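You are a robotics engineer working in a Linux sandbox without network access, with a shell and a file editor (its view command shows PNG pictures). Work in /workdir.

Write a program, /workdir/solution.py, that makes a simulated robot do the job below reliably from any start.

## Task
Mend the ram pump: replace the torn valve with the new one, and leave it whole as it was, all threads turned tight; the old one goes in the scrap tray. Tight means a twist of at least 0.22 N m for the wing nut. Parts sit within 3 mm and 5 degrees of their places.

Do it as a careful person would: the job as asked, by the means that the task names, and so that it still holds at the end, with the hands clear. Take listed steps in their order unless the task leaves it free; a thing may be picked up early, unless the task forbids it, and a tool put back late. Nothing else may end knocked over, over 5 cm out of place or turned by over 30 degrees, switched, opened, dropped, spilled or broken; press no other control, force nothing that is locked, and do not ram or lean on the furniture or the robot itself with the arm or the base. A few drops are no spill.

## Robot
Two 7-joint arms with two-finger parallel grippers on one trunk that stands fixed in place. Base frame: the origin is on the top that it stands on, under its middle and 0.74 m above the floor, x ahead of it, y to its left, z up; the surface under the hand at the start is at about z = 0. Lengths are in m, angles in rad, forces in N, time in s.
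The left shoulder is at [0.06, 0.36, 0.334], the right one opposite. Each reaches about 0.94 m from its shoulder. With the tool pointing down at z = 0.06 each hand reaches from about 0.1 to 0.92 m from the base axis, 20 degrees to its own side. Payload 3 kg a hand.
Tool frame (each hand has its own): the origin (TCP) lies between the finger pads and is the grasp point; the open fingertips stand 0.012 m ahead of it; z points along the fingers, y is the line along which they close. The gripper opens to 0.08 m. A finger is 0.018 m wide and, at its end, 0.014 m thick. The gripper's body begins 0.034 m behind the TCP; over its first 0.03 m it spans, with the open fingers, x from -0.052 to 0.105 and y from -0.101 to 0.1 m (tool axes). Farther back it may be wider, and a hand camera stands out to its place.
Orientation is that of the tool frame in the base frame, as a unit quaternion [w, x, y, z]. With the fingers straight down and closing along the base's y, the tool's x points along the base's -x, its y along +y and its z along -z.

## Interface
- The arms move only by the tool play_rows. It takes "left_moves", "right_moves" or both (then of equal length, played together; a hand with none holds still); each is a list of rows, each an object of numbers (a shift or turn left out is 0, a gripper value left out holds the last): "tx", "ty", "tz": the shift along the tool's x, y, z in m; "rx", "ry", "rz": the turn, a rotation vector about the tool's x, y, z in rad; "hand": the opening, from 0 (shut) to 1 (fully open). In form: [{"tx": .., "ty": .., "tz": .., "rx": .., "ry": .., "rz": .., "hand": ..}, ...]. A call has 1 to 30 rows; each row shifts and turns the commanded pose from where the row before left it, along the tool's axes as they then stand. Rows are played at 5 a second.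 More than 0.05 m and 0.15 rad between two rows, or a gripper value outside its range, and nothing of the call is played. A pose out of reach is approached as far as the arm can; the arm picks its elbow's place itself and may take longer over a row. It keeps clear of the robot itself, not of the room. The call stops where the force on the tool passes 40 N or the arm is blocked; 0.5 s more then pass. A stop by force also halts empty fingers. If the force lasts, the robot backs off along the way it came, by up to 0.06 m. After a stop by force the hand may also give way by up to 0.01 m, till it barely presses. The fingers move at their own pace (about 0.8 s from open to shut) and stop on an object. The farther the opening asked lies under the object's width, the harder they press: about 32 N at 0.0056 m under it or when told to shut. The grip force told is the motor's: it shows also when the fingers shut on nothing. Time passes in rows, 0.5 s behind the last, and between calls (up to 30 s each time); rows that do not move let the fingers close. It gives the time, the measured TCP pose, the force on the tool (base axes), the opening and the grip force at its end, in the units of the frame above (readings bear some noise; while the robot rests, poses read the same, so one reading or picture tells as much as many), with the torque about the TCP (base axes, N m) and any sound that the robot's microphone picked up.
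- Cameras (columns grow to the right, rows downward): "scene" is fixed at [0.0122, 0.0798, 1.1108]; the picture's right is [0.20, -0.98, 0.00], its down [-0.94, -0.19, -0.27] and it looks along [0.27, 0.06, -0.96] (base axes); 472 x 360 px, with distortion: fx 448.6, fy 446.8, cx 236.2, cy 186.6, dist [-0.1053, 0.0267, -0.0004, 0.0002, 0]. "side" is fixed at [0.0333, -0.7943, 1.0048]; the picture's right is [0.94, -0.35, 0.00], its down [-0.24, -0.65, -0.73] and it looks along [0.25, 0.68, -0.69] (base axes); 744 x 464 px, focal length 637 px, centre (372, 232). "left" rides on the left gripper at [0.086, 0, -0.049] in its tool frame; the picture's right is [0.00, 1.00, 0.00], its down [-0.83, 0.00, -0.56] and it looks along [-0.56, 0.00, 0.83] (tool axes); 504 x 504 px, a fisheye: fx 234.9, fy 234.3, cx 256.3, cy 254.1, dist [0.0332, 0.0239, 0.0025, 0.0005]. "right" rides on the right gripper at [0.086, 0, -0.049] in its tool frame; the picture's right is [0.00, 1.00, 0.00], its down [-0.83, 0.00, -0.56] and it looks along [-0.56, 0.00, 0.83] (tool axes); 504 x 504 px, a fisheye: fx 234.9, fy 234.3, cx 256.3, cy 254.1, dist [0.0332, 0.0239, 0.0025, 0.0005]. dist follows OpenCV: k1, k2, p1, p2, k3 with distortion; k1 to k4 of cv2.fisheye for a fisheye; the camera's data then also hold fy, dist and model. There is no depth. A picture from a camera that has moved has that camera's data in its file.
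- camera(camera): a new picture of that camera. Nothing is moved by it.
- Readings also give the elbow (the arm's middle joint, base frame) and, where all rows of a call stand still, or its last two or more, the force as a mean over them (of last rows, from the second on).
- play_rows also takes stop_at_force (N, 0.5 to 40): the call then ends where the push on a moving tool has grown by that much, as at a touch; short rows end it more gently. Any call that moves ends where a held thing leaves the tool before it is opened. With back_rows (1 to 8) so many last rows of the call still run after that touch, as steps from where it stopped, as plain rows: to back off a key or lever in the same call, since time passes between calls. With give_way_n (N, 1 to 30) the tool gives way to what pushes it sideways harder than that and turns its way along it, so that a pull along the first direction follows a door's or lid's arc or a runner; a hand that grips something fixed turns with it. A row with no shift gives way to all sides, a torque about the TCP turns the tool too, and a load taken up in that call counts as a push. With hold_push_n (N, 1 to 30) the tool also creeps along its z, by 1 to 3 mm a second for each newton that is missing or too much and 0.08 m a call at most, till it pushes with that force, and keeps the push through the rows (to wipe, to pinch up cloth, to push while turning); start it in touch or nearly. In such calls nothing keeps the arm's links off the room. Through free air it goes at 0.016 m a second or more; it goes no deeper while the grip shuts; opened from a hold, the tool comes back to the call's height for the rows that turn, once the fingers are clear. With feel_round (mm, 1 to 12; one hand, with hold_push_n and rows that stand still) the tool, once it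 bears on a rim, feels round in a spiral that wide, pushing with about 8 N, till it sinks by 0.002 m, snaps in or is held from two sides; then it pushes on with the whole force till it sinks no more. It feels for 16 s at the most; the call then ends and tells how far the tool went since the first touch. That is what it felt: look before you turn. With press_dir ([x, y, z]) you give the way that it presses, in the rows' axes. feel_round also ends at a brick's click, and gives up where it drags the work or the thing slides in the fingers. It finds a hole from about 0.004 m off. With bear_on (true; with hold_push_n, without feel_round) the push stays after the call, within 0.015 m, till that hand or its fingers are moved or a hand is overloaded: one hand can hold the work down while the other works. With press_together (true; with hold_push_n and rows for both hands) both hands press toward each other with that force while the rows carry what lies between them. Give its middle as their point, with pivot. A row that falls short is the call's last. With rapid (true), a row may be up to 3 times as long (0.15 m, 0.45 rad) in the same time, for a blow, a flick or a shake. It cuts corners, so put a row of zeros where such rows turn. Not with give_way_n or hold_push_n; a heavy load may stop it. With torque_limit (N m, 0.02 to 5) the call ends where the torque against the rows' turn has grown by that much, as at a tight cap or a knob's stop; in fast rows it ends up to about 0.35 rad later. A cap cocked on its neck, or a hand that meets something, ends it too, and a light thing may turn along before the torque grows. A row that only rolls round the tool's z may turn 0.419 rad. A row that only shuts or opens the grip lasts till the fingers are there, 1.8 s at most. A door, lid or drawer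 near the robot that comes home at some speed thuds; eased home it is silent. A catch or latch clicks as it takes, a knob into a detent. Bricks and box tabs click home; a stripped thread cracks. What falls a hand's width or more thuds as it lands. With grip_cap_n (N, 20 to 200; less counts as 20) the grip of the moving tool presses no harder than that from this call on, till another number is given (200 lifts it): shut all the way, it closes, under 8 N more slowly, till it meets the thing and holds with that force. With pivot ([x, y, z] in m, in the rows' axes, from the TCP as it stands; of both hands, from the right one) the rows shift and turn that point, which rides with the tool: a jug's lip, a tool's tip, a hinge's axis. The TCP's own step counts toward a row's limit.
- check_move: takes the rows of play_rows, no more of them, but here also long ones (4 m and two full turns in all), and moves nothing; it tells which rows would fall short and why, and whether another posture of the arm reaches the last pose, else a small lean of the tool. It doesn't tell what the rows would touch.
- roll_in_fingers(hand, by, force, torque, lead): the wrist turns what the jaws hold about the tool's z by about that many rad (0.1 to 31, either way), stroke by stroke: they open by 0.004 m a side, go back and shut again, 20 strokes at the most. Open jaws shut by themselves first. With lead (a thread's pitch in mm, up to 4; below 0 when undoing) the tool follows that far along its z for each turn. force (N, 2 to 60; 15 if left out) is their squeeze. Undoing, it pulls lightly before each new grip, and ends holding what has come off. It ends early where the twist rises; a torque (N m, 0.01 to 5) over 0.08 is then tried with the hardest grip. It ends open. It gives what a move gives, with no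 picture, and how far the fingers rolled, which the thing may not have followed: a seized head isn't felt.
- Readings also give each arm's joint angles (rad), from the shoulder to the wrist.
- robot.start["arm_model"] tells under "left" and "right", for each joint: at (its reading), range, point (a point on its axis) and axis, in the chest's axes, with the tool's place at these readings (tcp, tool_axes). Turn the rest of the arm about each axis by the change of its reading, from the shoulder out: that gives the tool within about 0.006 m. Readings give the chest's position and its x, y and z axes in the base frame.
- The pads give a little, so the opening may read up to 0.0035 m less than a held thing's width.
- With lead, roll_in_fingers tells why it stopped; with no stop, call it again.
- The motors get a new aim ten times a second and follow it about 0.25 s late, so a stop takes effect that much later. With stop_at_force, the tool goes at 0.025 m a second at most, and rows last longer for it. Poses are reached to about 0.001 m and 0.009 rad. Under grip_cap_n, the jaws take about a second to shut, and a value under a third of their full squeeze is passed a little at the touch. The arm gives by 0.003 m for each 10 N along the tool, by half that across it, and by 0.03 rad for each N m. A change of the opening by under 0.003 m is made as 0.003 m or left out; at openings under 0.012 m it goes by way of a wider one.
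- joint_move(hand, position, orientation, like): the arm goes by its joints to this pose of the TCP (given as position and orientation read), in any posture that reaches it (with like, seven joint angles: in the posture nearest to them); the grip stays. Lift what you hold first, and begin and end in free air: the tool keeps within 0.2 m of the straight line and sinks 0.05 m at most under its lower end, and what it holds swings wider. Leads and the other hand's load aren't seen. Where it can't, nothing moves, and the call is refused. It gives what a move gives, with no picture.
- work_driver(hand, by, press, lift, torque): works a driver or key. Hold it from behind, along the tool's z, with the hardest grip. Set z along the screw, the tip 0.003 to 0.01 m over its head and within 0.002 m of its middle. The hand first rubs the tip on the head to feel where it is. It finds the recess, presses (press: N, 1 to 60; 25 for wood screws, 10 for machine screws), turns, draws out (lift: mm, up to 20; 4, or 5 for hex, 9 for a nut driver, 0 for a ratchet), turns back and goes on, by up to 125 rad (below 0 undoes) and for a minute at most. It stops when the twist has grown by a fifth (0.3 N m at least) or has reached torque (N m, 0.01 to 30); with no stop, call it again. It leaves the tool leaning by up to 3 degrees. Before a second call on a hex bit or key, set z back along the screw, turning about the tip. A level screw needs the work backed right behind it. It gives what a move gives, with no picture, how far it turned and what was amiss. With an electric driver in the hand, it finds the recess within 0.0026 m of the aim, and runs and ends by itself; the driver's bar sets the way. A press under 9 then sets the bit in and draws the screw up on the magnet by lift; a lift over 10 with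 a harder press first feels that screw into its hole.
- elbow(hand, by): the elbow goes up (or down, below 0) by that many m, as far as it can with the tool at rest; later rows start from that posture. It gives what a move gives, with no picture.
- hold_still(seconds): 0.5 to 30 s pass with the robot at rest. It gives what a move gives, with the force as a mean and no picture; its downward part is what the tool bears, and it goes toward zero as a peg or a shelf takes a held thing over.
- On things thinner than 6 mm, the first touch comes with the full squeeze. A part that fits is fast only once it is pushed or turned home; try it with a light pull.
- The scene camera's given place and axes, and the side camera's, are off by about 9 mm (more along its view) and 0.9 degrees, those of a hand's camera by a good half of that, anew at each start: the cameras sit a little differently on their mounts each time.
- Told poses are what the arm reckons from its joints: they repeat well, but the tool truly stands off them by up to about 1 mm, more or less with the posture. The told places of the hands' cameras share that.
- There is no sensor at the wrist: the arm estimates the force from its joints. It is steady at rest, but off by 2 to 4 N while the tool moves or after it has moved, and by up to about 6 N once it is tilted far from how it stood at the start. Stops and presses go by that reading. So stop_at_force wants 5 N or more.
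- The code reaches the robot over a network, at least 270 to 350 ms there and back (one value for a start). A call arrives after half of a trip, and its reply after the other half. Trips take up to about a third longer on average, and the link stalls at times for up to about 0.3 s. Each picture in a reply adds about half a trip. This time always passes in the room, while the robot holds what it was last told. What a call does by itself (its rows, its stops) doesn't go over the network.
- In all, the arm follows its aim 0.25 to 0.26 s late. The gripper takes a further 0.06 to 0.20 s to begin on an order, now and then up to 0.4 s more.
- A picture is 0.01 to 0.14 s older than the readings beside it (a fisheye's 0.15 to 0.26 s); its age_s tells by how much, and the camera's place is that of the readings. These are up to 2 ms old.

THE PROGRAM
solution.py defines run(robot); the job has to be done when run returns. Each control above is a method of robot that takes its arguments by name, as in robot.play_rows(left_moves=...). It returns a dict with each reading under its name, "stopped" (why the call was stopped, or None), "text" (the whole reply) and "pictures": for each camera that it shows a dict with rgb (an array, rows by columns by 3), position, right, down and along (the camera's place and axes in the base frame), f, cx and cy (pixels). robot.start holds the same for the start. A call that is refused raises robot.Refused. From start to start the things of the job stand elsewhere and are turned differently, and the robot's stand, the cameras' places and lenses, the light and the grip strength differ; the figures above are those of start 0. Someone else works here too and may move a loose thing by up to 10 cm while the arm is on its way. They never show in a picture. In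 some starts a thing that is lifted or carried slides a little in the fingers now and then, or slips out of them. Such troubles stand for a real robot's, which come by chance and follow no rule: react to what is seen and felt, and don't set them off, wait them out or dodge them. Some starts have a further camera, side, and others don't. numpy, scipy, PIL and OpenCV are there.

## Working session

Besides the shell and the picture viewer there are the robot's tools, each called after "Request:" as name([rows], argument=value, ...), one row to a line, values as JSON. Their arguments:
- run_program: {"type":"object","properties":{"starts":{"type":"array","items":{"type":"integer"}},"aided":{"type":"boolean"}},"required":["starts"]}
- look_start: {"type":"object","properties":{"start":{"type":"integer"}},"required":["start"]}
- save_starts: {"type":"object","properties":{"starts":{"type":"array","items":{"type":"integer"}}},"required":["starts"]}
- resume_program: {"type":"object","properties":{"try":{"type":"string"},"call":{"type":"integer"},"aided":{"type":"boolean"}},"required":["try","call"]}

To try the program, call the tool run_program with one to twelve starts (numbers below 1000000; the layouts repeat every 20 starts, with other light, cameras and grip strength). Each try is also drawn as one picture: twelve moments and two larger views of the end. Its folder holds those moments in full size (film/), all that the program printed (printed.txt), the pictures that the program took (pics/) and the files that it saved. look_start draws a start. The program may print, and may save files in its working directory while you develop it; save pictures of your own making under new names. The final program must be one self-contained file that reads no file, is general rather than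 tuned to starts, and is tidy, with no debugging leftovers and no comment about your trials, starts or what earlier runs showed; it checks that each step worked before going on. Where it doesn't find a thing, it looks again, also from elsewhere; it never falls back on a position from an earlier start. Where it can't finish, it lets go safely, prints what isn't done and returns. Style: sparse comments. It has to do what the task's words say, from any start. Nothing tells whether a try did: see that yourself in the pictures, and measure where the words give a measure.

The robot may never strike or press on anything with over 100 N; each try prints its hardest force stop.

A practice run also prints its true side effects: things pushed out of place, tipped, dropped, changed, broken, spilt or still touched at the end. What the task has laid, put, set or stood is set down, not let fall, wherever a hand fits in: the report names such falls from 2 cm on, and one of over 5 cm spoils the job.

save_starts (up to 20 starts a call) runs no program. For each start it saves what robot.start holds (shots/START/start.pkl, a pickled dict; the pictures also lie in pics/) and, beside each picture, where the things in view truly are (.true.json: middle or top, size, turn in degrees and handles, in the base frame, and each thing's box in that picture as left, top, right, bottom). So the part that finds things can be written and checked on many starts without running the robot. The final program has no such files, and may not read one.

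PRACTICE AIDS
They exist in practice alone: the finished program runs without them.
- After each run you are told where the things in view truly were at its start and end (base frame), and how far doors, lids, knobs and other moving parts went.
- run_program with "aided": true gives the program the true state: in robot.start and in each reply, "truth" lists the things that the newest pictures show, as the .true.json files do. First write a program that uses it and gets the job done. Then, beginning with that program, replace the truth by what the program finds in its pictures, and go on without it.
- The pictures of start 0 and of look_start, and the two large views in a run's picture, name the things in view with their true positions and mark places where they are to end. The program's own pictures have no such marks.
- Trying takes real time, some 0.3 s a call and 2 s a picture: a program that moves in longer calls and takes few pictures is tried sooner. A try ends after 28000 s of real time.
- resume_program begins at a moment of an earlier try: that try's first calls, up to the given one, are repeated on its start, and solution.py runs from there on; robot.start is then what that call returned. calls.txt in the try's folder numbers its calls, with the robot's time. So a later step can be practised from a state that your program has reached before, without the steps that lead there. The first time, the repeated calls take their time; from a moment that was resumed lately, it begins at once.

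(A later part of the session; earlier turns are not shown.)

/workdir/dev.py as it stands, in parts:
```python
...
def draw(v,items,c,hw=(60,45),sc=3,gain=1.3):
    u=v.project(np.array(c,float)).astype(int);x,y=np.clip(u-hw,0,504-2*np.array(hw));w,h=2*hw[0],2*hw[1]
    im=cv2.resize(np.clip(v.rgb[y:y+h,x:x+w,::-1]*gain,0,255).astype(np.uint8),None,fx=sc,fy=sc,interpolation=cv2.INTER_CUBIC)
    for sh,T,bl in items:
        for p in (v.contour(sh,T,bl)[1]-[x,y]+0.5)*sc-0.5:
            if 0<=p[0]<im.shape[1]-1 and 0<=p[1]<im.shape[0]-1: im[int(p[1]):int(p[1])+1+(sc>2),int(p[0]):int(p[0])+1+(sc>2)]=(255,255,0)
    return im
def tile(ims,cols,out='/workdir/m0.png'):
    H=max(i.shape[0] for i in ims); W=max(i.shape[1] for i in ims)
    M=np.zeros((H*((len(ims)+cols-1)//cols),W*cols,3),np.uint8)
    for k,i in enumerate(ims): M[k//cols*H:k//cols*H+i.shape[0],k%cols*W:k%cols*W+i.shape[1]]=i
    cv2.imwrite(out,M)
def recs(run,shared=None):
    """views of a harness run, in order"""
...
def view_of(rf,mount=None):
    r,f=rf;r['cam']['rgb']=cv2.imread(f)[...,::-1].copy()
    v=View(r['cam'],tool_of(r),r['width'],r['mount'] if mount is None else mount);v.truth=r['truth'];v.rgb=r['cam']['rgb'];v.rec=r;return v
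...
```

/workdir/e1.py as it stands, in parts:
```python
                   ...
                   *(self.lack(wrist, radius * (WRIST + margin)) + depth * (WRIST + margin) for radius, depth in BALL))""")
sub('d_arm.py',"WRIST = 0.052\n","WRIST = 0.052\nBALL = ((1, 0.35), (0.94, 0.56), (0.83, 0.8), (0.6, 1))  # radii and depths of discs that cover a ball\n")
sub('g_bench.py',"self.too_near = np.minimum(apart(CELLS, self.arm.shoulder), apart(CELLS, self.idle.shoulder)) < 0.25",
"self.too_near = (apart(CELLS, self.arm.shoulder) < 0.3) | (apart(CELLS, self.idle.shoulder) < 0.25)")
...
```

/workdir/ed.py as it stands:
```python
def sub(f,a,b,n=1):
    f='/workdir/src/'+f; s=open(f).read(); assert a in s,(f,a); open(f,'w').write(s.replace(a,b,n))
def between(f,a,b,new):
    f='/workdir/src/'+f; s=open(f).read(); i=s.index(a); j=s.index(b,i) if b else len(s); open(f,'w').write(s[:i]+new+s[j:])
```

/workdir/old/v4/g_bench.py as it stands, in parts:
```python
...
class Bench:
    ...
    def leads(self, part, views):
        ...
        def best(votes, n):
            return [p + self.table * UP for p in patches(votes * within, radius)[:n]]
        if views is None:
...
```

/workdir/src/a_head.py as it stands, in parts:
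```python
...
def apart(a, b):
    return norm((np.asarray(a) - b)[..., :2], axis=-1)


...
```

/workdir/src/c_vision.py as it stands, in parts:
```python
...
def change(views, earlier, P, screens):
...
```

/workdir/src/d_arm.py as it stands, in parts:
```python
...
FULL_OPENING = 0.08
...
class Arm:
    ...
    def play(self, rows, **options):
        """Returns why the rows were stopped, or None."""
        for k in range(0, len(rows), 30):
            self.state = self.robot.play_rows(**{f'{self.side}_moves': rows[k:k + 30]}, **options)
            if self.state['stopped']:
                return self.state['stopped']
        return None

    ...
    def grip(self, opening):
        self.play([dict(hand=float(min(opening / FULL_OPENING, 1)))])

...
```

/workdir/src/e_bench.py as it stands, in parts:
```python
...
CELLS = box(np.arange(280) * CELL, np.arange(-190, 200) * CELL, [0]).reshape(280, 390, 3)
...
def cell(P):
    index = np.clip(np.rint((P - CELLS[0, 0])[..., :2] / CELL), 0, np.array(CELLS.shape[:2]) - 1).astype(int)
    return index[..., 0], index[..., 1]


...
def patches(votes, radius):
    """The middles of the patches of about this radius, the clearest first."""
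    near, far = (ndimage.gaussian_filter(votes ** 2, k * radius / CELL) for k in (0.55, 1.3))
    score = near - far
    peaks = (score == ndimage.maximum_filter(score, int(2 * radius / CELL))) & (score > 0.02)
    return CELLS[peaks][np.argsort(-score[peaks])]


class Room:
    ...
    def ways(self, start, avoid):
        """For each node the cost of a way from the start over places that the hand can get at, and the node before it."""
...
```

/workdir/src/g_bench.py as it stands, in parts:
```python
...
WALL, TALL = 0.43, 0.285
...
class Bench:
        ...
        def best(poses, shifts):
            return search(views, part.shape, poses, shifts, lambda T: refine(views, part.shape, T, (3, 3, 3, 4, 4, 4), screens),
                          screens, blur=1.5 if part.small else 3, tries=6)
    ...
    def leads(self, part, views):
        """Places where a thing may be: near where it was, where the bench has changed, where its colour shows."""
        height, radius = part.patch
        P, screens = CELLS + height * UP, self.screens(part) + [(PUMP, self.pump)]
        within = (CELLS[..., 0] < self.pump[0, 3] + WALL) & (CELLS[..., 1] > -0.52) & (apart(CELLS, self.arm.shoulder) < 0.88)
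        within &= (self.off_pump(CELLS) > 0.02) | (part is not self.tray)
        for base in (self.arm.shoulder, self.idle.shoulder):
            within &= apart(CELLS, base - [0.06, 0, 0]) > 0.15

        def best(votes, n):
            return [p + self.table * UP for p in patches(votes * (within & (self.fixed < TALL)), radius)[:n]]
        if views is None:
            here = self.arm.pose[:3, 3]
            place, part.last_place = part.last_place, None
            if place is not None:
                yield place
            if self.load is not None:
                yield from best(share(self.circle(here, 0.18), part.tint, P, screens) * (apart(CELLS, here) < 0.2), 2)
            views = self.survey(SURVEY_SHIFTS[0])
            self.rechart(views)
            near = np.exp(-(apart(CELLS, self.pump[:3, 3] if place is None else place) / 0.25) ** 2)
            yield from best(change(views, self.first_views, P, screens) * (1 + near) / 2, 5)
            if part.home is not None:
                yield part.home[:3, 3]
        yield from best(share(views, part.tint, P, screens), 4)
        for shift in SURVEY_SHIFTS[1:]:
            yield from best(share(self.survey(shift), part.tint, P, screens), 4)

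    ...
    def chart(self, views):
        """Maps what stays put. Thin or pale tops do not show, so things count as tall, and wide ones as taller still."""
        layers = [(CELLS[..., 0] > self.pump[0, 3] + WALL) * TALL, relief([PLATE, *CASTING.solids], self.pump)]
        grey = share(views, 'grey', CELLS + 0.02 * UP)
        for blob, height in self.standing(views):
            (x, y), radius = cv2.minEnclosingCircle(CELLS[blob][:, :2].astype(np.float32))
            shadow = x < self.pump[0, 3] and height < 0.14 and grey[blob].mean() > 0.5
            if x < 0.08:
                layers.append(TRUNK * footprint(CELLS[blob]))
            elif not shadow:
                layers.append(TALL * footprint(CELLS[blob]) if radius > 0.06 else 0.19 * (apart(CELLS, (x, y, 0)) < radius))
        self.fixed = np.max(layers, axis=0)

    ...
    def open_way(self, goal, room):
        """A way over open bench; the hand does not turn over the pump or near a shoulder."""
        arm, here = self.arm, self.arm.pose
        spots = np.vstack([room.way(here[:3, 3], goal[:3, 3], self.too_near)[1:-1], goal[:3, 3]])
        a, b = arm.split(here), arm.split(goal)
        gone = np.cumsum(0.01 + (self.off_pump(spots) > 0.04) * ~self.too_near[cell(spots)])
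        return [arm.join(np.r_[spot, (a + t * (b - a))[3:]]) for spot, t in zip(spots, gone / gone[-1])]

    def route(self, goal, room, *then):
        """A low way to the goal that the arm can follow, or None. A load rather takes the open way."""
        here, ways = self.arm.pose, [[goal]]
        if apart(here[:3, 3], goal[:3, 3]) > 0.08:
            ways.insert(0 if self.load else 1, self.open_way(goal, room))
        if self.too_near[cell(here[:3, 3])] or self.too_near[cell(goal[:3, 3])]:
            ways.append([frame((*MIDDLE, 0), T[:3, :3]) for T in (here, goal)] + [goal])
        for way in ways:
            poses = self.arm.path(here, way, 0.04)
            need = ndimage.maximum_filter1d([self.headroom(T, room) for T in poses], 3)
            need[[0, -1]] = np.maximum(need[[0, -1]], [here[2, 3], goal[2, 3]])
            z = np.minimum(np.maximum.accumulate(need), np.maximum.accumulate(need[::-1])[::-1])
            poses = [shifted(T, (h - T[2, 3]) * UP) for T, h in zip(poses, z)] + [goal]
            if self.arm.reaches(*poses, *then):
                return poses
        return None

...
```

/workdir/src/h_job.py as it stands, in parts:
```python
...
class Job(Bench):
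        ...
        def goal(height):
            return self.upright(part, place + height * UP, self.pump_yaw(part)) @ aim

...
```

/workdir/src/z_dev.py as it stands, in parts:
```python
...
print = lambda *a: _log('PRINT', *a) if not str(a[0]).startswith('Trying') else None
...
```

Request:
run_program(starts=[160,161,162,163,164,165,166,167,168,169,170,171], aided=true)

```text
start 160: the program ran to its end; ended at 1512 s after 1080 calls; force stops 0; side effects: none; picture: runs/044_start160/film.png
truly, at the start (base frame, m): new valve middle [0.263, 0.118, 0.011], turned -72.0 degrees; air dome middle [0.37, 0.12, 0.132], turned -90.0 degrees; yoke bar middle [0.37, 0.12, 0.187], turned -90.0 degrees; wing nut middle [0.37, 0.175, 0.202], turned -90.0 degrees; wing nut middle [0.37, 0.065, 0.202], turned -90.0 degrees; ram scrap top [0.316, -0.123, 0.004], turned -68.0 degrees; leaflet middle [0.551, 0.42, 0.133], turned -79.0 degrees; tin oiler middle [0.5, -0.08, 0.088], turned -86.0 degrees
truly, at the end (base frame, m): new valve middle [0.371, 0.12, 0.081], turned -19.0 degrees; air dome middle [0.37, 0.121, 0.132], turned -91.0 degrees; yoke bar middle [0.37, 0.12, 0.187], turned -90.0 degrees; wing nut middle [0.37, 0.175, 0.202], turned -122.0 degrees; wing nut middle [0.37, 0.065, 0.202], turned -113.0 degrees; torn valve middle [0.317, -0.12, 0.015], turned -69.0 degrees; ram scrap top [0.316, -0.123, 0.004], turned -68.0 degrees; tin oiler middle [0.5, -0.08, 0.088], turned -86.0 degrees; scrap tray middle [0.316, -0.123, 0.014], turned -68.0 degrees; leaflet middle [0.551, 0.42, 0.133], turned -79.0 degrees

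start 161: the program ran to its end; ended at 357 s after 268 calls; force stops 0; side effects: none; picture: runs/044_start161/film.png
truly, at the start (base frame, m): new valve middle [0.264, -0.103, 0.011], turned 59.0 degrees; air dome middle [0.37, 0.07, 0.132], turned -90.0 degrees; yoke bar middle [0.37, 0.07, 0.187], turned -90.0 degrees; wing nut middle [0.37, 0.125, 0.202], turned -90.0 degrees; wing nut middle [0.37, 0.015, 0.202], turned -90.0 degrees; ram scrap top [0.405, -0.276, 0.004], turned -103.0 degrees; tin oiler middle [0.5, -0.13, 0.088], turned -86.0 degrees; leaflet middle [0.611, 0.37, 0.133], turned -105.0 degrees; scrap tray middle [0.405, -0.276, 0.014], turned -103.0 degrees
truly, at the end (base frame, m): new valve middle [0.264, -0.103, 0.011], turned 59.0 degrees; air dome middle [0.37, 0.07, 0.132], turned -90.0 degrees; yoke bar middle [0.37, 0.07, 0.187], turned -90.0 degrees; wing nut middle [0.37, 0.125, 0.202], turned -90.0 degrees; wing nut middle [0.37, 0.015, 0.202], turned -90.0 degrees; ram scrap top [0.405, -0.276, 0.004], turned -103.0 degrees; tin oiler middle [0.5, -0.13, 0.088], turned -86.0 degrees

start 162: the program ran to its end; ended at 1818 s after 1246 calls; force stops 0; side effects: none; picture: runs/044_start162/film.png
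truly, at the start (base frame, m): new valve middle [0.217, -0.065, 0.011], turned 17.0 degrees; air dome middle [0.37, 0.07, 0.132], turned -90.0 degrees; yoke bar middle [0.37, 0.07, 0.187], turned -90.0 degrees; wing nut middle [0.37, 0.125, 0.202], turned -90.0 degrees; wing nut middle [0.37, 0.015, 0.202], turned -90.0 degrees; ram scrap top [0.359, -0.14, 0.004], turned 174.0 degrees; leaflet middle [0.653, 0.26, 0.133], turned -100.0 degrees; tin oiler middle [0.5, -0.13, 0.088], turned -86.0 degrees
truly, at the end (base frame, m): new valve middle [0.37, 0.07, 0.081], turned -31.0 degrees; air dome middle [0.37, 0.07, 0.132], turned -90.0 degrees; yoke bar middle [0.37, 0.071, 0.187], turned -90.0 degrees; wing nut middle [0.37, 0.125, 0.202], turned -99.0 degrees; wing nut middle [0.37, 0.015, 0.202], turned 43.0 degrees; torn valve middle [0.358, -0.14, 0.015], turned -98.0 degrees; ram scrap top [0.359, -0.14, 0.004], turned 174.0 degrees; scrap tray middle [0.359, -0.14, 0.014], turned 174.0 degrees; tin oiler middle [0.5, -0.13, 0.088], turned -86.0 degrees; leaflet middle [0.653, 0.26, 0.133], turned -100.0 degrees

start 163: the program ran to its end; ended at 1718 s after 1170 calls; force stops 0; side effects: none; picture: runs/044_start163/film.png
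truly, at the start (base frame, m): new valve middle [0.142, 0.106, 0.011], turned 94.0 degrees; air dome middle [0.32, 0.17, 0.132], turned -90.0 degrees; yoke bar middle [0.32, 0.17, 0.187], turned -90.0 degrees; wing nut middle [0.32, 0.225, 0.202], turned -90.0 degrees; wing nut middle [0.32, 0.115, 0.202], turned -90.0 degrees; ram scrap top [0.26, -0.091, 0.004], turned -62.0 degrees; tin oiler middle [0.45, -0.03, 0.088], turned -86.0 degrees; leaflet middle [0.505, 0.364, 0.133], turned -86.0 degrees
truly, at the end (base frame, m): new valve middle [0.32, 0.169, 0.081], turned -1.0 degrees; air dome middle [0.319, 0.17, 0.132], turned -90.0 degrees; yoke bar middle [0.32, 0.17, 0.187], turned 90.0 degrees; wing nut middle [0.32, 0.225, 0.202], turned 63.0 degrees; wing nut middle [0.32, 0.115, 0.202], turned -119.0 degrees; torn valve middle [0.262, -0.093, 0.015], turned -62.0 degrees; ram scrap top [0.259, -0.091, 0.004], turned -62.0 degrees; leaflet middle [0.505, 0.364, 0.133], turned -86.0 degrees; tin oiler middle [0.45, -0.03, 0.088], turned -86.0 degrees; scrap tray middle [0.259, -0.091, 0.014], turned -62.0 degrees

start 164: the program ran to its end; ended at 1340 s after 956 calls; force stops 0; side effects: none; picture: runs/044_start164/film.png
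truly, at the start (base frame, m): new valve middle [0.206, 0.055, 0.011], turned -102.0 degrees; air dome middle [0.32, 0.07, 0.132], turned -90.0 degrees; yoke bar middle [0.32, 0.07, 0.187], turned -90.0 degrees; wing nut middle [0.32, 0.125, 0.202], turned -90.0 degrees; wing nut middle [0.32, 0.015, 0.202], turned -90.0 degrees; ram scrap top [0.116, -0.146, 0.004], turned -34.0 degrees; leaflet middle [0.607, 0.356, 0.133], turned -96.0 degrees; tin oiler middle [0.45, -0.13, 0.088], turned -86.0 degrees
truly, at the end (base frame, m): new valve middle [0.32, 0.07, 0.081], turned -59.0 degrees; air dome middle [0.32, 0.071, 0.132], turned -91.0 degrees; yoke bar middle [0.32, 0.07, 0.187], turned -90.0 degrees; wing nut middle [0.32, 0.125, 0.202], turned -128.0 degrees; wing nut middle [0.32, 0.015, 0.202], turned -106.0 degrees; torn valve middle [0.114, -0.151, 0.015], turned -96.0 degrees; ram scrap top [0.116, -0.146, 0.004], turned -34.0 degrees; tin oiler middle [0.45, -0.13, 0.088], turned -86.0 degrees; scrap tray middle [0.116, -0.146, 0.014], turned -34.0 degrees; leaflet middle [0.607, 0.356, 0.133], turned -96.0 degrees

start 165: the program ran to its end; ended at 1466 s after 1022 calls; force stops 0; side effects: none; picture: runs/044_start165/film.png
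truly, at the start (base frame, m): new valve middle [0.215, -0.079, 0.011], turned -25.0 degrees; air dome middle [0.32, 0.02, 0.132], turned -90.0 degrees; yoke bar middle [0.32, 0.02, 0.187], turned -90.0 degrees; wing nut middle [0.32, 0.075, 0.202], turned -90.0 degrees; wing nut middle [0.32, -0.035, 0.202], turned -90.0 degrees; ram scrap top [0.249, -0.242, 0.004], turned -114.0 degrees; leaflet middle [0.623, 0.213, 0.133], turned -88.0 degrees
truly, at the end (base frame, m): new valve middle [0.32, 0.02, 0.081], turned 0.0 degrees; air dome middle [0.321, 0.021, 0.132], turned -92.0 degrees; yoke bar middle [0.32, 0.02, 0.187], turned -90.0 degrees; wing nut middle [0.32, 0.075, 0.203], turned -95.0 degrees; wing nut middle [0.32, -0.035, 0.202], turned -147.0 degrees; torn valve middle [0.245, -0.242, 0.015], turned -143.0 degrees; ram scrap top [0.249, -0.242, 0.004], turned -114.0 degrees; tin oiler middle [0.45, -0.18, 0.088], turned -86.0 degrees; scrap tray middle [0.249, -0.242, 0.014], turned -114.0 degrees; leaflet middle [0.623, 0.213, 0.133], turned -88.0 degrees

start 166: the program ran to its end; ended at 388 s after 268 calls; force stops 0; side effects: none; picture: runs/044_start166/film.png
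truly, at the start (base frame, m): new valve middle [0.285, -0.195, 0.011], turned -20.0 degrees; air dome middle [0.37, 0.12, 0.132], turned -90.0 degrees; yoke bar middle [0.37, 0.12, 0.187], turned -90.0 degrees; wing nut middle [0.37, 0.175, 0.202], turned -90.0 degrees; wing nut middle [0.37, 0.065, 0.202], turned -90.0 degrees; ram scrap top [0.431, -0.223, 0.004], turned -118.0 degrees; leaflet middle [0.641, 0.446, 0.133], turned -100.0 degrees
truly, at the end (base frame, m): new valve middle [0.285, -0.195, 0.011], turned -20.0 degrees; air dome middle [0.37, 0.12, 0.132], turned -90.0 degrees; yoke bar middle [0.37, 0.12, 0.187], turned -90.0 degrees; wing nut middle [0.37, 0.175, 0.202], turned -90.0 degrees; wing nut middle [0.37, 0.065, 0.202], turned -90.0 degrees; ram scrap top [0.431, -0.223, 0.004], turned -118.0 degrees; brood box middle [0.38, -0.915, 0.025], turned -90.0 degrees

start 167: the program ran to its end; ended at 751 s after 514 calls; force stops 4, the hardest at 46 N; side effects: none; picture: runs/044_start167/film.png
truly, at the start (base frame, m): new valve middle [0.2, -0.044, 0.011], turned 165.0 degrees; air dome middle [0.27, 0.22, 0.132], turned -90.0 degrees; yoke bar middle [0.27, 0.22, 0.187], turned -90.0 degrees; wing nut middle [0.27, 0.275, 0.202], turned -90.0 degrees; wing nut middle [0.27, 0.165, 0.202], turned -90.0 degrees; ram scrap top [0.354, -0.147, 0.004], turned -68.0 degrees; leaflet middle [0.49, 0.451, 0.133], turned -104.0 degrees; tin oiler middle [0.4, 0.02, 0.088], turned -86.0 degrees
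truly, at the end (base frame, m): new valve middle [0.2, -0.044, 0.011], turned 165.0 degrees; air dome middle [0.27, 0.22, 0.132], turned -90.0 degrees; yoke bar middle [0.27, 0.22, 0.187], turned -90.0 degrees; wing nut middle [0.27, 0.275, 0.202], turned -90.0 degrees; wing nut middle [0.27, 0.165, 0.202], turned -90.0 degrees; ram scrap top [0.354, -0.147, 0.004], turned -68.0 degrees; scrap tray middle [0.354, -0.147, 0.014], turned -68.0 degrees; tin oiler middle [0.4, 0.02, 0.088], turned -86.0 degrees

start 168: the program ran to its end; ended at 1490 s after 1011 calls; force stops 0; side effects: none; picture: runs/044_start168/film.png
truly, at the start (base frame, m): new valve middle [0.241, 0.016, 0.011], turned -52.0 degrees; air dome middle [0.37, 0.12, 0.132], turned -90.0 degrees; yoke bar middle [0.37, 0.12, 0.187], turned -90.0 degrees; wing nut middle [0.37, 0.175, 0.202], turned -90.0 degrees; wing nut middle [0.37, 0.065, 0.202], turned -90.0 degrees; ram scrap top [0.127, -0.091, 0.004], turned -11.0 degrees; tin oiler middle [0.5, -0.08, 0.088], turned -86.0 degrees; leaflet middle [0.62, 0.287, 0.133], turned -99.0 degrees
truly, at the end (base frame, m): new valve middle [0.37, 0.119, 0.081], turned -48.0 degrees; air dome middle [0.37, 0.119, 0.132], turned -92.0 degrees; yoke bar middle [0.37, 0.12, 0.187], turned -90.0 degrees; wing nut middle [0.37, 0.175, 0.202], turned -132.0 degrees; wing nut middle [0.37, 0.065, 0.202], turned -110.0 degrees; torn valve middle [0.127, -0.094, 0.015], turned -24.0 degrees; ram scrap top [0.127, -0.091, 0.004], turned -11.0 degrees; tin oiler middle [0.5, -0.08, 0.088], turned -86.0 degrees; leaflet middle [0.62, 0.287, 0.133], turned -99.0 degrees; scrap tray middle [0.127, -0.091, 0.014], turned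 -11.0 degrees

start 169: the program ran to its end; ended at 1504 s after 1044 calls; force stops 2, the hardest at 40 N; side effects: none; picture: runs/044_start169/film.png
truly, at the start (base frame, m): new valve middle [0.401, -0.044, 0.011], turned -125.0 degrees; air dome middle [0.27, 0.07, 0.132], turned -90.0 degrees; yoke bar middle [0.27, 0.07, 0.187], turned -90.0 degrees; wing nut middle [0.27, 0.125, 0.202], turned -90.0 degrees; wing nut middle [0.27, 0.015, 0.202], turned -90.0 degrees; ram scrap top [0.2, -0.259, 0.004], turned -121.0 degrees; leaflet middle [0.454, 0.436, 0.133], turned -93.0 degrees
truly, at the end (base frame, m): new valve middle [0.27, 0.07, 0.081], turned 70.0 degrees; air dome middle [0.27, 0.07, 0.132], turned -93.0 degrees; yoke bar middle [0.27, 0.069, 0.187], turned -90.0 degrees; wing nut middle [0.27, 0.125, 0.202], turned -109.0 degrees; wing nut middle [0.27, 0.015, 0.202], turned -123.0 degrees; torn valve middle [0.211, -0.241, 0.015], turned -98.0 degrees; ram scrap top [0.2, -0.259, 0.004], turned -121.0 degrees; tin oiler middle [0.4, -0.13, 0.088], turned -86.0 degrees; scrap tray middle [0.2, -0.259, 0.014], turned -121.0 degrees; leaflet middle [0.454, 0.436, 0.133], turned -93.0 degrees

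start 170: the program ran to its end; ended at 1374 s after 973 calls; force stops 0; side effects: none; picture: runs/044_start170/film.png
truly, at the start (base frame, m): new valve middle [0.107, 0.118, 0.011], turned -169.0 degrees; air dome middle [0.27, 0.12, 0.132], turned -90.0 degrees; yoke bar middle [0.27, 0.12, 0.187], turned -90.0 degrees; wing nut middle [0.27, 0.175, 0.202], turned -90.0 degrees; wing nut middle [0.27, 0.065, 0.202], turned -90.0 degrees; ram scrap top [0.262, -0.149, 0.004], turned -61.0 degrees; leaflet middle [0.472, 0.393, 0.133], turned -78.0 degrees; tin oiler middle [0.4, -0.08, 0.088], turned -86.0 degrees
truly, at the end (base frame, m): new valve middle [0.269, 0.12, 0.081], turned 20.0 degrees; air dome middle [0.271, 0.12, 0.132], turned -90.0 degrees; yoke bar middle [0.271, 0.12, 0.187], turned -90.0 degrees; wing nut middle [0.27, 0.175, 0.202], turned -100.0 degrees; wing nut middle [0.27, 0.065, 0.202], turned 57.0 degrees; torn valve middle [0.263, -0.151, 0.015], turned -100.0 degrees; ram scrap top [0.262, -0.149, 0.004], turned -61.0 degrees; tin oiler middle [0.4, -0.08, 0.088], turned -86.0 degrees; scrap tray middle [0.262, -0.149, 0.014], turned -61.0 degrees; leaflet middle [0.472, 0.393, 0.133], turned -78.0 degrees

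start 171: the program ran to its end; ended at 479 s after 333 calls; force stops 0; side effects: none; picture: runs/044_start171/film.png
truly, at the start (base frame, m): new valve middle [0.474, 0.162, 0.011], turned 88.0 degrees; air dome middle [0.37, 0.17, 0.132], turned -90.0 degrees; yoke bar middle [0.37, 0.17, 0.187], turned -90.0 degrees; wing nut middle [0.37, 0.225, 0.202], turned -90.0 degrees; wing nut middle [0.37, 0.115, 0.202], turned -90.0 degrees; ram scrap top [0.118, 0.106, 0.004], turned 74.0 degrees; tin oiler middle [0.5, -0.03, 0.088], turned -86.0 degrees; leaflet middle [0.597, 0.481, 0.133], turned -96.0 degrees
truly, at the end (base frame, m): new valve middle [0.474, 0.162, 0.011], turned 88.0 degrees; air dome middle [0.37, 0.17, 0.132], turned -90.0 degrees; yoke bar middle [0.37, 0.17, 0.187], turned -90.0 degrees; wing nut middle [0.37, 0.225, 0.202], turned -90.0 degrees; wing nut middle [0.37, 0.115, 0.202], turned -90.0 degrees; ram scrap top [0.118, 0.106, 0.004], turned 74.0 degrees
```

```bash
cd /workdir; for n in 161 166 167 171; do echo == $n; grep -v "locate False" runs/044_start$n/log.txt | cut -c1-200 | head -14; grep -c "locate False" runs/044_start$n/log.txt; done
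```

```text
== 161
   0    0  J [ 20 -30  18 212   5 131  36]
  35   50  find_pump (369.8 69.2 -0.1 y-90 t0.0) mount [0.5 1.2 1.1] fingers 0.76
  35   50  > hunt new valve
  52   73   locate True q0.86 at (263.5 -103.0 0.7 y0 t0.5) TRUE-est [ 0.5  0.1 -0.6] tilt 0/1
  52   73  hunt (263.5 -103.0 -0.1 y-0 t0.0) astray TRUE-est [0.5 0.  0.2] tilt 0/0
  52   73  > hunt scrap tray
 266  354  PRINT Giving up: the scrap tray was not found
 268  357  PRINT Not done: the torn valve is not in the scrap tray
 268  357  PRINT Not done: the new valve is astray, not in its place
 268  357  PRINT Not done: the wing nuts are not tightened
 268  357  END cpu 25
11
== 166
   0    0  J [ 19   5   9 168   0 140  28]
  35   53  find_pump (370.1 119.6 -0.3 y-90 t0.0) mount [ 6.9  1.3 -5.4] fingers 0.72
  35   53  > hunt new valve
  51   78   locate True q0.83 at (284.7 -195.6 0.1 y-0 t1.4) TRUE-est [0.4 0.3 0. ] tilt 0/1
  51   78  hunt (284.7 -195.6 -0.3 y-0 t0.0) astray TRUE-est [0.3 0.6 0.4] tilt 0/0
  51   78  > hunt scrap tray
 112  167   !! UNWIND [ 41 -56  12 228   6 141  51] None
 190  280   !! UNWIND [ 41 -56  12 228   6 141  51] None
 266  384  PRINT Giving up: the scrap tray was not found
 268  388  PRINT Not done: the torn valve is not in the scrap tray
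 268  388  PRINT Not done: the new valve is astray, not in its place
 268  388  PRINT Not done: the wing nuts are not tightened
 268  388  END cpu 22
9
== 167
   0    0  J [ 75 -11   8 183   1 142  84]
  35   50  find_pump (270.0 219.4 -0.3 y-90 t0.0) mount [2.6 1.  5.9] fingers 0.77
  35   50  > hunt new valve
  52   75   locate True q0.85 at (199.6 -44.4 0.0 y-0 t0.4) TRUE-est [0.4 0.4 0.1] tilt 0/0
  52   75  hunt (199.6 -44.4 -0.3 y-0 t0.0) astray TRUE-est [0.4 0.4 0.4] tilt 0/0
  52   75  > hunt scrap tray
 104  150   . {} z278.3 F [-0.7, -0.9, 0.4] Mz -0.2 w 0.0799 stopped in row 5 (right hand): the force on the tool passed its limit at 40 N (the readings are from after the stop)
 104  150   !! TROUBLE in hunt : a move was stopped: stopped in row 5 (right hand): the force on the tool passed its limit at 40 N (the readings are from after the | q0.19 tool (615.4 -485.7 278.4 y86
 104  150  > recover 
 106  153  J [ 108   43 -144  197   47  115  109]
 109  156  . {} z349.0 F [0.0, -1.4, 0.5] Mz -0.01 w 0.0799 stopped in row 3 (right hand): the force on the tool passed its limit at 40 N (the readings are from after the stop)
 143  204  find_pump (270.1 219.6 -0.3 y-90 t0.0) mount [2.6 0.9 5.9] fingers 0.78
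 143  204  > hunt new valve
 146  214   !! UNWIND [ 42 -56  12 228   6 141  51] None
18
== 171
   0    0  J [ 27  11  54 163  -6 140  82]
  35   51  find_pump (370.0 170.2 0.2 y-90 t0.0) mount [ 2.5  1.2 -0.9] fingers 0.77
  35   51  > hunt new valve
  52   77   locate True q0.86 at (473.6 162.5 0.3 y-0 t0.3) TRUE-est [ 0.4 -0.5 -0.2] tilt 0/0
  52   77  hunt (473.6 162.5 0.2 y0 t0.0) astray TRUE-est [ 0.4 -0.5 -0.1] tilt 0/0
  52   77  > hunt scrap tray
  55   85   !! TROUBLE in hunt : the arm fell short of its way | q0.86 tool (304.4 -306.0 198.0 y-31 t179.9) w 0.08 [ -71 -151  120  303  119  155 -321]
  55   85  > recover 
  57   88  J [ -69 -144  100  299   99  152 -316]
  92  141  find_pump (370.0 170.2 -0.2 y-90 t0.0) mount [ 2.5  1.3 -0.9] fingers 0.77
  92  141  > hunt new valve
  95  150   !! UNWIND [ 42 -56  12 228   6 141  51] None
 112  173   locate True q0.86 at (473.6 162.6 0.2 y-0 t0.6) TRUE-est [ 0.2 -0.5 -0.1] tilt 0/1
 112  173  hunt (473.6 162.6 -0.2 y-0 t0.0) astray TRUE-est [ 0.4 -0.6  0.3] tilt 0/0
9
```

```bash
cd /workdir && python - <<'EOF'
from ed import *
sub('g_bench.py',"patches(votes * (within & (self.fixed < TALL)), radius)","patches(votes * within, radius)")
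sub('g_bench.py',"yield from best(change(views, self.first_views, P, screens) * (1 + near) / 2, 5)","yield from best(change(views, self.first_views, P, screens) * (self.fixed < TALL) * (1 + near) / 2, 5)")
sub('g_bench.py',"layers = [(CELLS[..., 0] > self.pump[0, 3] + WALL) * TALL, relief","layers = [(CELLS[..., 0] > self.pump[0, 3] + WALL) * 1.0, relief")
sub('g_bench.py',"""        if apart(here[:3, 3], goal[:3, 3]) > 0.08:
            ways.insert(0 if self.load else 1, self.open_way(goal, room))
        if self.too_near[cell(here[:3, 3])] or self.too_near[cell(goal[:3, 3])]:
""","""        cramped = self.too_near[cell(np.linspace(here[:3, 3], goal[:3, 3], 20))].any()
        if apart(here[:3, 3], goal[:3, 3]) > 0.08:
            ways.insert(0 if self.load or cramped else 1, self.open_way(goal, room))
        if cramped:
""")
EOF
grep "passed its limit" runs/044_start167/log.txt runs/044_start169/log.txt | grep TROUBLE | sed 's/a move was stopped.*| q/q/' | cut -c1-200; for n in 160 162 163 164 165 168 169 170; do echo "== $n $(tail -1 runs/044_start$n/printed.txt)"; grep -E '!! (TROUBLE|MOVED)|hunt .*(astray|perched|seated)|> drag|passed its' runs/044_start$n/log.txt | awk '$1>75' | sed -E 's/stopped in row [0-9]+ \(right hand\): //; s/; the commanded.*one//; s/a move was stopped: //; s/ +/ /g' | cut -c1-190; done
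```

```text
runs/044_start167/log.txt: 104  150   !! TROUBLE in hunt : q0.19 tool (615.4 -485.7 278.4 y86 t179.4) w 0.0799 [ 102   48 -136  202   53  108  105]
runs/044_start167/log.txt: 215  309   !! TROUBLE in hunt : q0.15 tool (615.4 -464.7 280.1 y87 t179.4) w 0.0799 [ 110   49 -140  204   55  108  105]
== 160 
 542 787 !! TROUBLE in confirm : the yoke is not where it should be | q0.35 tool (480.6 -255.0 57.7 y-120 t179.7) w 0.0498 [ 56 29 -26 259 29 27 -101]
 560 810 hunt (475.3 -338.1 -0.1 y58 t0.0) astray TRUE-est [-0.3 -0.9 0.1] tilt 0/0
== 162 
 194 286 !! TROUBLE in park : the held thing left the tool | q0.68 tool (219.2 5.6 50.6 y-129 t179.2) w 0.0 [100 25 12 270 -9 19 32]
 242 359 hunt (199.2 4.8 13.1 y-52 t123.5) astray TRUE-est [ 0.8 -0.4 -0.3] tilt 123/123
 289 429 hunt (403.5 -305.3 8.1 y-120 t90.9) astray TRUE-est [0.6 0. 0. ] tilt 90/91
 297 448 !! TROUBLE in pick_up : the arm fell short of its way | q0.55 tool (376.2 -289.7 77.0 y150 t164.8) w 0.056 [ 40 6 -35 285 -153 12 208]
 315 468 hunt (403.4 -305.1 8.3 y-120 t90.7) astray TRUE-est [ 0.7 -0.1 -0.1] tilt 90/91
 327 494 !! TROUBLE in pick_up : the arm fell short of its way | q0.58 tool (376.7 -290.3 77.5 y150 t164.9) w 0.056 [ 21 6 -17 285 -152 13 207]
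 345 515 hunt (403.4 -305.2 8.2 y-120 t90.5) astray TRUE-est [ 0.7 -0. -0.1] tilt 90/91
 353 533 !! TROUBLE in pick_up : the arm fell short of its way | q0.57 tool (375.4 -290.2 78.1 y150 t164.9) w 0.056 [ 40 6 -36 285 -153 12 209]
 371 554 hunt (403.6 -305.2 8.1 y-120 t90.9) astray TRUE-est [ 0.5 -0.1 0. ] tilt 90/91
 375 568 > drag wing nut
 399 612 hunt (404.2 -368.6 8.1 y-121 t90.5) astray TRUE-est [-0.2 0.3 0. ] tilt 90/91
== 163 
 554 839 !! TROUBLE in pick_up : the held thing left the tool | q0.62 tool (585.4 -210.8 37.5 y-180 t179.6) w 0.0 [ 68 57 -36 218 47 45 -5]
 572 861 hunt (585.7 -207.6 -0.7 y0 t0.0) astray TRUE-est [ 0.3 -0.4 0.7] tilt 0/0
 790 1177 !! TROUBLE in lower_home : the held thing left the tool | q0.72 tool (178.9 99.2 189.8 y-8 t179.6) w 0.0 [ 104 0 27 247 -1 65 -166]
 809 1200 hunt (173.6 84.4 -0.7 y62 t0.0) astray TRUE-est [0.4 0.6 1.2] tilt 0/0
== 164 
== 165 
== 168 
== 169 
 470 688 . {} z22.6 F [-0.1, 0.4, 1.0] Mz 0.06 w 0.0101 head pan, tilt: [-0.539, 1.201] | the force on the tool passed its limit at 40 N (the readings are from after the stop)
 562 820 . {} z163.0 F [-0.7, -0.9, -0.7] Mz 0.04 w 0.0741 head pan, tilt: [-0.539, 1.201] | the force on the tool passed its limit at 40 N (the readings are from after the stop)
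== 170 
```

```bash
cd /workdir && awk '($1>=466 && $1<=492) || ($1>=556 && $1<=567)' runs/044_start169/log.txt | sed -E 's/head pan, tilt: \[[^]]*\] ?\|? ?//; s/ +/ /g' | cut -c1-200; grep -l "head pan" runs/04*/log.txt | tr '\n' ' '; sed -n '470p;562p' runs/044_start169/calls.txt | cut -c1-300; grep -h "passed its limit" runs/0[34]*/log.txt | grep -v TROUBLE | sed -E 's/head pan, tilt: \[[^]]*\] ?\|? ?//; s/\(the readings.*//; s/ +/ /g; s/\(right hand\): the force on the tool passed its limit//' | cut -c1-130 | head -30
```

```text
 470 688 . {} z22.6 F [-0.1, 0.4, 1.0] Mz 0.06 w 0.0101 stopped in row 1 (right hand): the force on the tool passed its limit at 40 N (the readings are from after the stop)
 470 688 close_on w10.1 g30 F[-0.1 0.4 1. ]
 473 691 check_hold held(9.1 -0.1 20.4 lean -24.0 0.2) q0.59 alt 0.61 held(9.4 0.0 20.6 lean -25.2 0.1) CROOKED w10.1 TRUE-est [ 1.2 0.6 -0.4] tilt 0/0
 473 691 J [ 139 59 -62 217 40 94 -345]
 473 691 > fit new valve
 473 691 > park new valve
 474 691 choose [ 390. -285. 19.7 0. -0. 0. 60. ] open 36 db 0.0
 475 691 choose [ 390. -285. 22.4 20.6 12.2 -0. 120. ] open 36 db 1.6
 481 704 check_hold held(9.0 0.2 20.2 lean -24.1 0.2) q0.64 alt 0.64 held(9.3 -0.0 20.2 lean -25.1 0.2) CROOKED w10.1 TRUE-est [ 1.3 -1.1 -0.5] tilt 0/0
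 482 708 . {'stop_at_force': 6} z26.1 F [-0.3, 1.0, -2.5] Mz 0.08 w 0.0101 
 483 710 . {'stop_at_force': 6} z22.6 F [0.3, 0.5, -1.8] Mz 0.07 w 0.0101 stopped in row 6 TOUCH
 487 714 confirm new valve q0.76 TRUE-est [ 0.2 -1.2 -0.1] tilt 0/0
 487 714 park (389.8 -284.8 0.2 y-105 t0.0)
 487 714 J [ 201 -32 -206 275 14 46 -227]
 490 722 !! UNWIND [ 41 -56 12 228 6 141 51] None
 490 722 > pick_up new valve
 491 722 choose [ 389.8 -284.8 19.7 0. 0. -0. 120. ] open 36 db 0.2
 559 817 . {'stop_at_force': 7} z162.5 F [-0.9, 0.5, -4.9] Mz 0.06 w 0.057 stopped in row 9 TOUCH
 561 818 check_hold held(1.0 -0.1 92.5 lean -0.7 0.0) q0.69 alt 0.69 held(1.5 -0.1 91.1 lean -0.6 0.1) ok w57.0 TRUE-est [ 0.3 -0.8 -0. ] tilt 0/0
 561 818 lower_home off home [ 0. 0.2 -0.1] F[-1.1 0.6 -5.1]
 562 820 . {} z163.0 F [-0.7, -0.9, -0.7] Mz 0.04 w 0.0741 stopped in row 1 (right hand): the force on the tool passed its limit at 40 N (the readings are from after the stop)
 565 822 confirm air dome q0.65 TRUE-est [ 0.7 -0.9 -0.2] tilt 0/0
 565 822 J [ 75 -1 36 245 0 68 15]
 565 822 > pick_up yoke
 566 822 choose [600.3 60.8 13.7 0. -0. 0. 14.8] open 50 db 0.0
runs/040_start149/log.txt runs/044_start169/log.txt 470 688.2 s play_rows
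562 819.8 s play_rows
 810 1140 . {'stop_at_force': 6} z32.6 F [1.5, -1.2, 1.5] Mz -0.07 w 0.0097 stopped in row 14  at 40 N 
 811 1141 . {'hold_push_n': 7, 'press_dir': [np.float64(-0.0012153539042493338), np.float64(0.0015897710048994582), np.float64(0.9
1359 1944 . {'stop_at_force': 8} z14.7 F [1.6, -0.7, -2.1] Mz -0.08 w 0.0561 stopped in row 16  at 40 N 
 581 835 . {'hold_push_n': 8, 'feel_round': 3} z111.8 F [1.1, 0.6, 0.5] Mz -0.19 w 0.0135 the right tool went since the first touc
 510 749 . {'hold_push_n': 8, 'feel_round': 3} z109.5 F [-0.1, 2.9, -0.7] Mz 0.18 w 0.0132 the right tool went since the first tou
 557 813 . {'hold_push_n': 8, 'feel_round': 3} z111.3 F [1.5, -1.1, 4.2] Mz 0.09 w 0.0136 the right tool went since the first touc
 574 834 . {'hold_push_n': 8, 'feel_round': 3} z111.4 F [-0.8, -0.3, 4.9] Mz 0.16 w 0.0136 the right tool went since the first tou
 624 895 . {'hold_push_n': 8, 'feel_round': 3} z111.2 F [0.5, 1.3, -0.2] Mz 0.18 w 0.014 the right tool went since the first touch
 644 919 . {'hold_push_n': 8, 'feel_round': 3} z111.4 F [-2.3, -1.4, 4.0] Mz 0.13 w 0.0136 the right tool went since the first tou
 696 986 . {'hold_push_n': 8, 'feel_round': 3} z109.7 F [1.2, -0.3, 0.5] Mz 0.12 w 0.0136 the right tool went since the first touc
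 749 1056 . {'hold_push_n': 8, 'feel_round': 3} z111.0 F [0.5, -1.4, 4.2] Mz -0.04 w 0.0136 the right tool went since the first to
 769 1081 . {'hold_push_n': 8, 'feel_round': 3} z111.1 F [1.7, -0.6, 0.0] Mz 0.03 w 0.0136 the right tool went since the first tou
 821 1145 . {'hold_push_n': 8, 'feel_round': 3} z111.4 F [0.3, -1.6, 1.6] Mz 0.1 w 0.0136 stopped in row 3  at 40 N 
 841 1168 . {'hold_push_n': 8, 'feel_round': 3} z111.3 F [-0.5, -0.7, 1.0] Mz 0.15 w 0.0136 the right tool went since the first to
 891 1231 . {'hold_push_n': 8, 'feel_round': 3} z111.5 F [1.0, -1.0, -0.3] Mz 0.12 w 0.0144 stopped in row 3  at 40 N 
 908 1251 . {'hold_push_n': 8, 'feel_round': 3} z111.3 F [1.4, -0.9, 1.5] Mz 0.08 w 0.0144 the right tool went since the first tou
 960 1321 . {'hold_push_n': 8, 'feel_round': 3} z111.3 F [1.6, 0.2, 0.1] Mz 0.02 w 0.0132 the right tool went since the first touc
 601 884 . {} z28.1 F [0.8, 0.1, 0.2] Mz -0.01 w 0.0136 stopped in row 11  at 40 N 
 422 612 . {} z275.6 F [-0.1, 0.0, 5.0] Mz -0.09 w 0.0502 stopped in row 1  at 42 N 
 461 670 . {} z275.3 F [0.3, 1.3, 5.2] Mz -0.12 w 0.0507 stopped in row 1  at 41 N 
 399 608 . {} z93.3 F [1.8, -1.8, -0.9] Mz -0.14 w 0.0798 stopped in row 1  at 40 N 
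 493 731 . {'hold_push_n': 7, 'press_dir': [np.float64(-0.257642048155989), np.float64(-0.002274171834101571), np.float64(0.966237
 104 150 . {} z278.3 F [-0.7, -0.9, 0.4] Mz -0.2 w 0.0799 stopped in row 5  at 40 N 
 109 156 . {} z349.0 F [0.0, -1.4, 0.5] Mz -0.01 w 0.0799 stopped in row 3  at 40 N 
 215 309 . {} z280.1 F [0.5, -1.2, 1.3] Mz -0.27 w 0.0799 stopped in row 5  at 40 N 
 221 317 !! UNWIND [ 129 35 -168 177 38 135 106] stopped  at 46 N 
 470 688 . {} z22.6 F [-0.1, 0.4, 1.0] Mz 0.06 w 0.0101 stopped in row 1  at 40 N 
 562 820 . {} z163.0 F [-0.7, -0.9, -0.7] Mz 0.04 w 0.0741 stopped in row 1  at 40 N 
```

```bash
cd /workdir && python - <<'EOF'
from ed import *
sub('d_arm.py',"""        self.play([dict(hand=float(min(opening / FULL_OPENING, 1)))])""","""        rows = [dict(hand=float(min(opening / FULL_OPENING, 1)))]
        if self.play(rows):
            self.play(rows)""")
EOF
cat > t53.py <<'EOF'
from t42 import *
ims=[]
for run,lo,hi in (('043_start154',592,610),('044_start160',543,560)):
    for r in [r for r in recs(run) if lo<r[0]['n']<=hi][:3]:
        v=view_of(r); t=[t for t in v.truth if 'yoke' in t['name']]
        if t: ims.append(draw(v,[],t[0]['centre'],(110,90),2)); print(t[0])
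tile(ims,3)
EOF
python t53.py
```

```text
{'name': 'yoke bar', 'centre': [0.515, 0.067, 0.005], 'size': [0.14, 0.03, 0.01], 'yaw': -79.0, 'tilt': 180, 'foot_top_z': [0.0, 0.01]}
{'name': 'yoke bar', 'centre': [0.515, 0.067, 0.005], 'size': [0.14, 0.03, 0.01], 'yaw': -79.0, 'tilt': 180, 'foot_top_z': [0.0, 0.01]}
{'name': 'yoke bar', 'centre': [0.515, 0.067, 0.005], 'size': [0.14, 0.03, 0.01], 'yaw': -79.0, 'tilt': 180, 'foot_top_z': [0.0, 0.01]}
{'name': 'yoke bar', 'centre': [0.475, -0.339, 0.005], 'size': [0.14, 0.03, 0.01], 'yaw': -122.0, 'tilt': 0, 'foot_top_z': [0.0, 0.01]}
{'name': 'yoke bar', 'centre': [0.475, -0.339, 0.005], 'size': [0.14, 0.03, 0.01], 'yaw': -122.0, 'tilt': 0, 'foot_top_z': [0.0, 0.01]}
{'name': 'yoke bar', 'centre': [0.475, -0.339, 0.005], 'size': [0.14, 0.03, 0.01], 'yaw': -122.0, 'tilt': 0, 'foot_top_z': [0.0, 0.01]}
```

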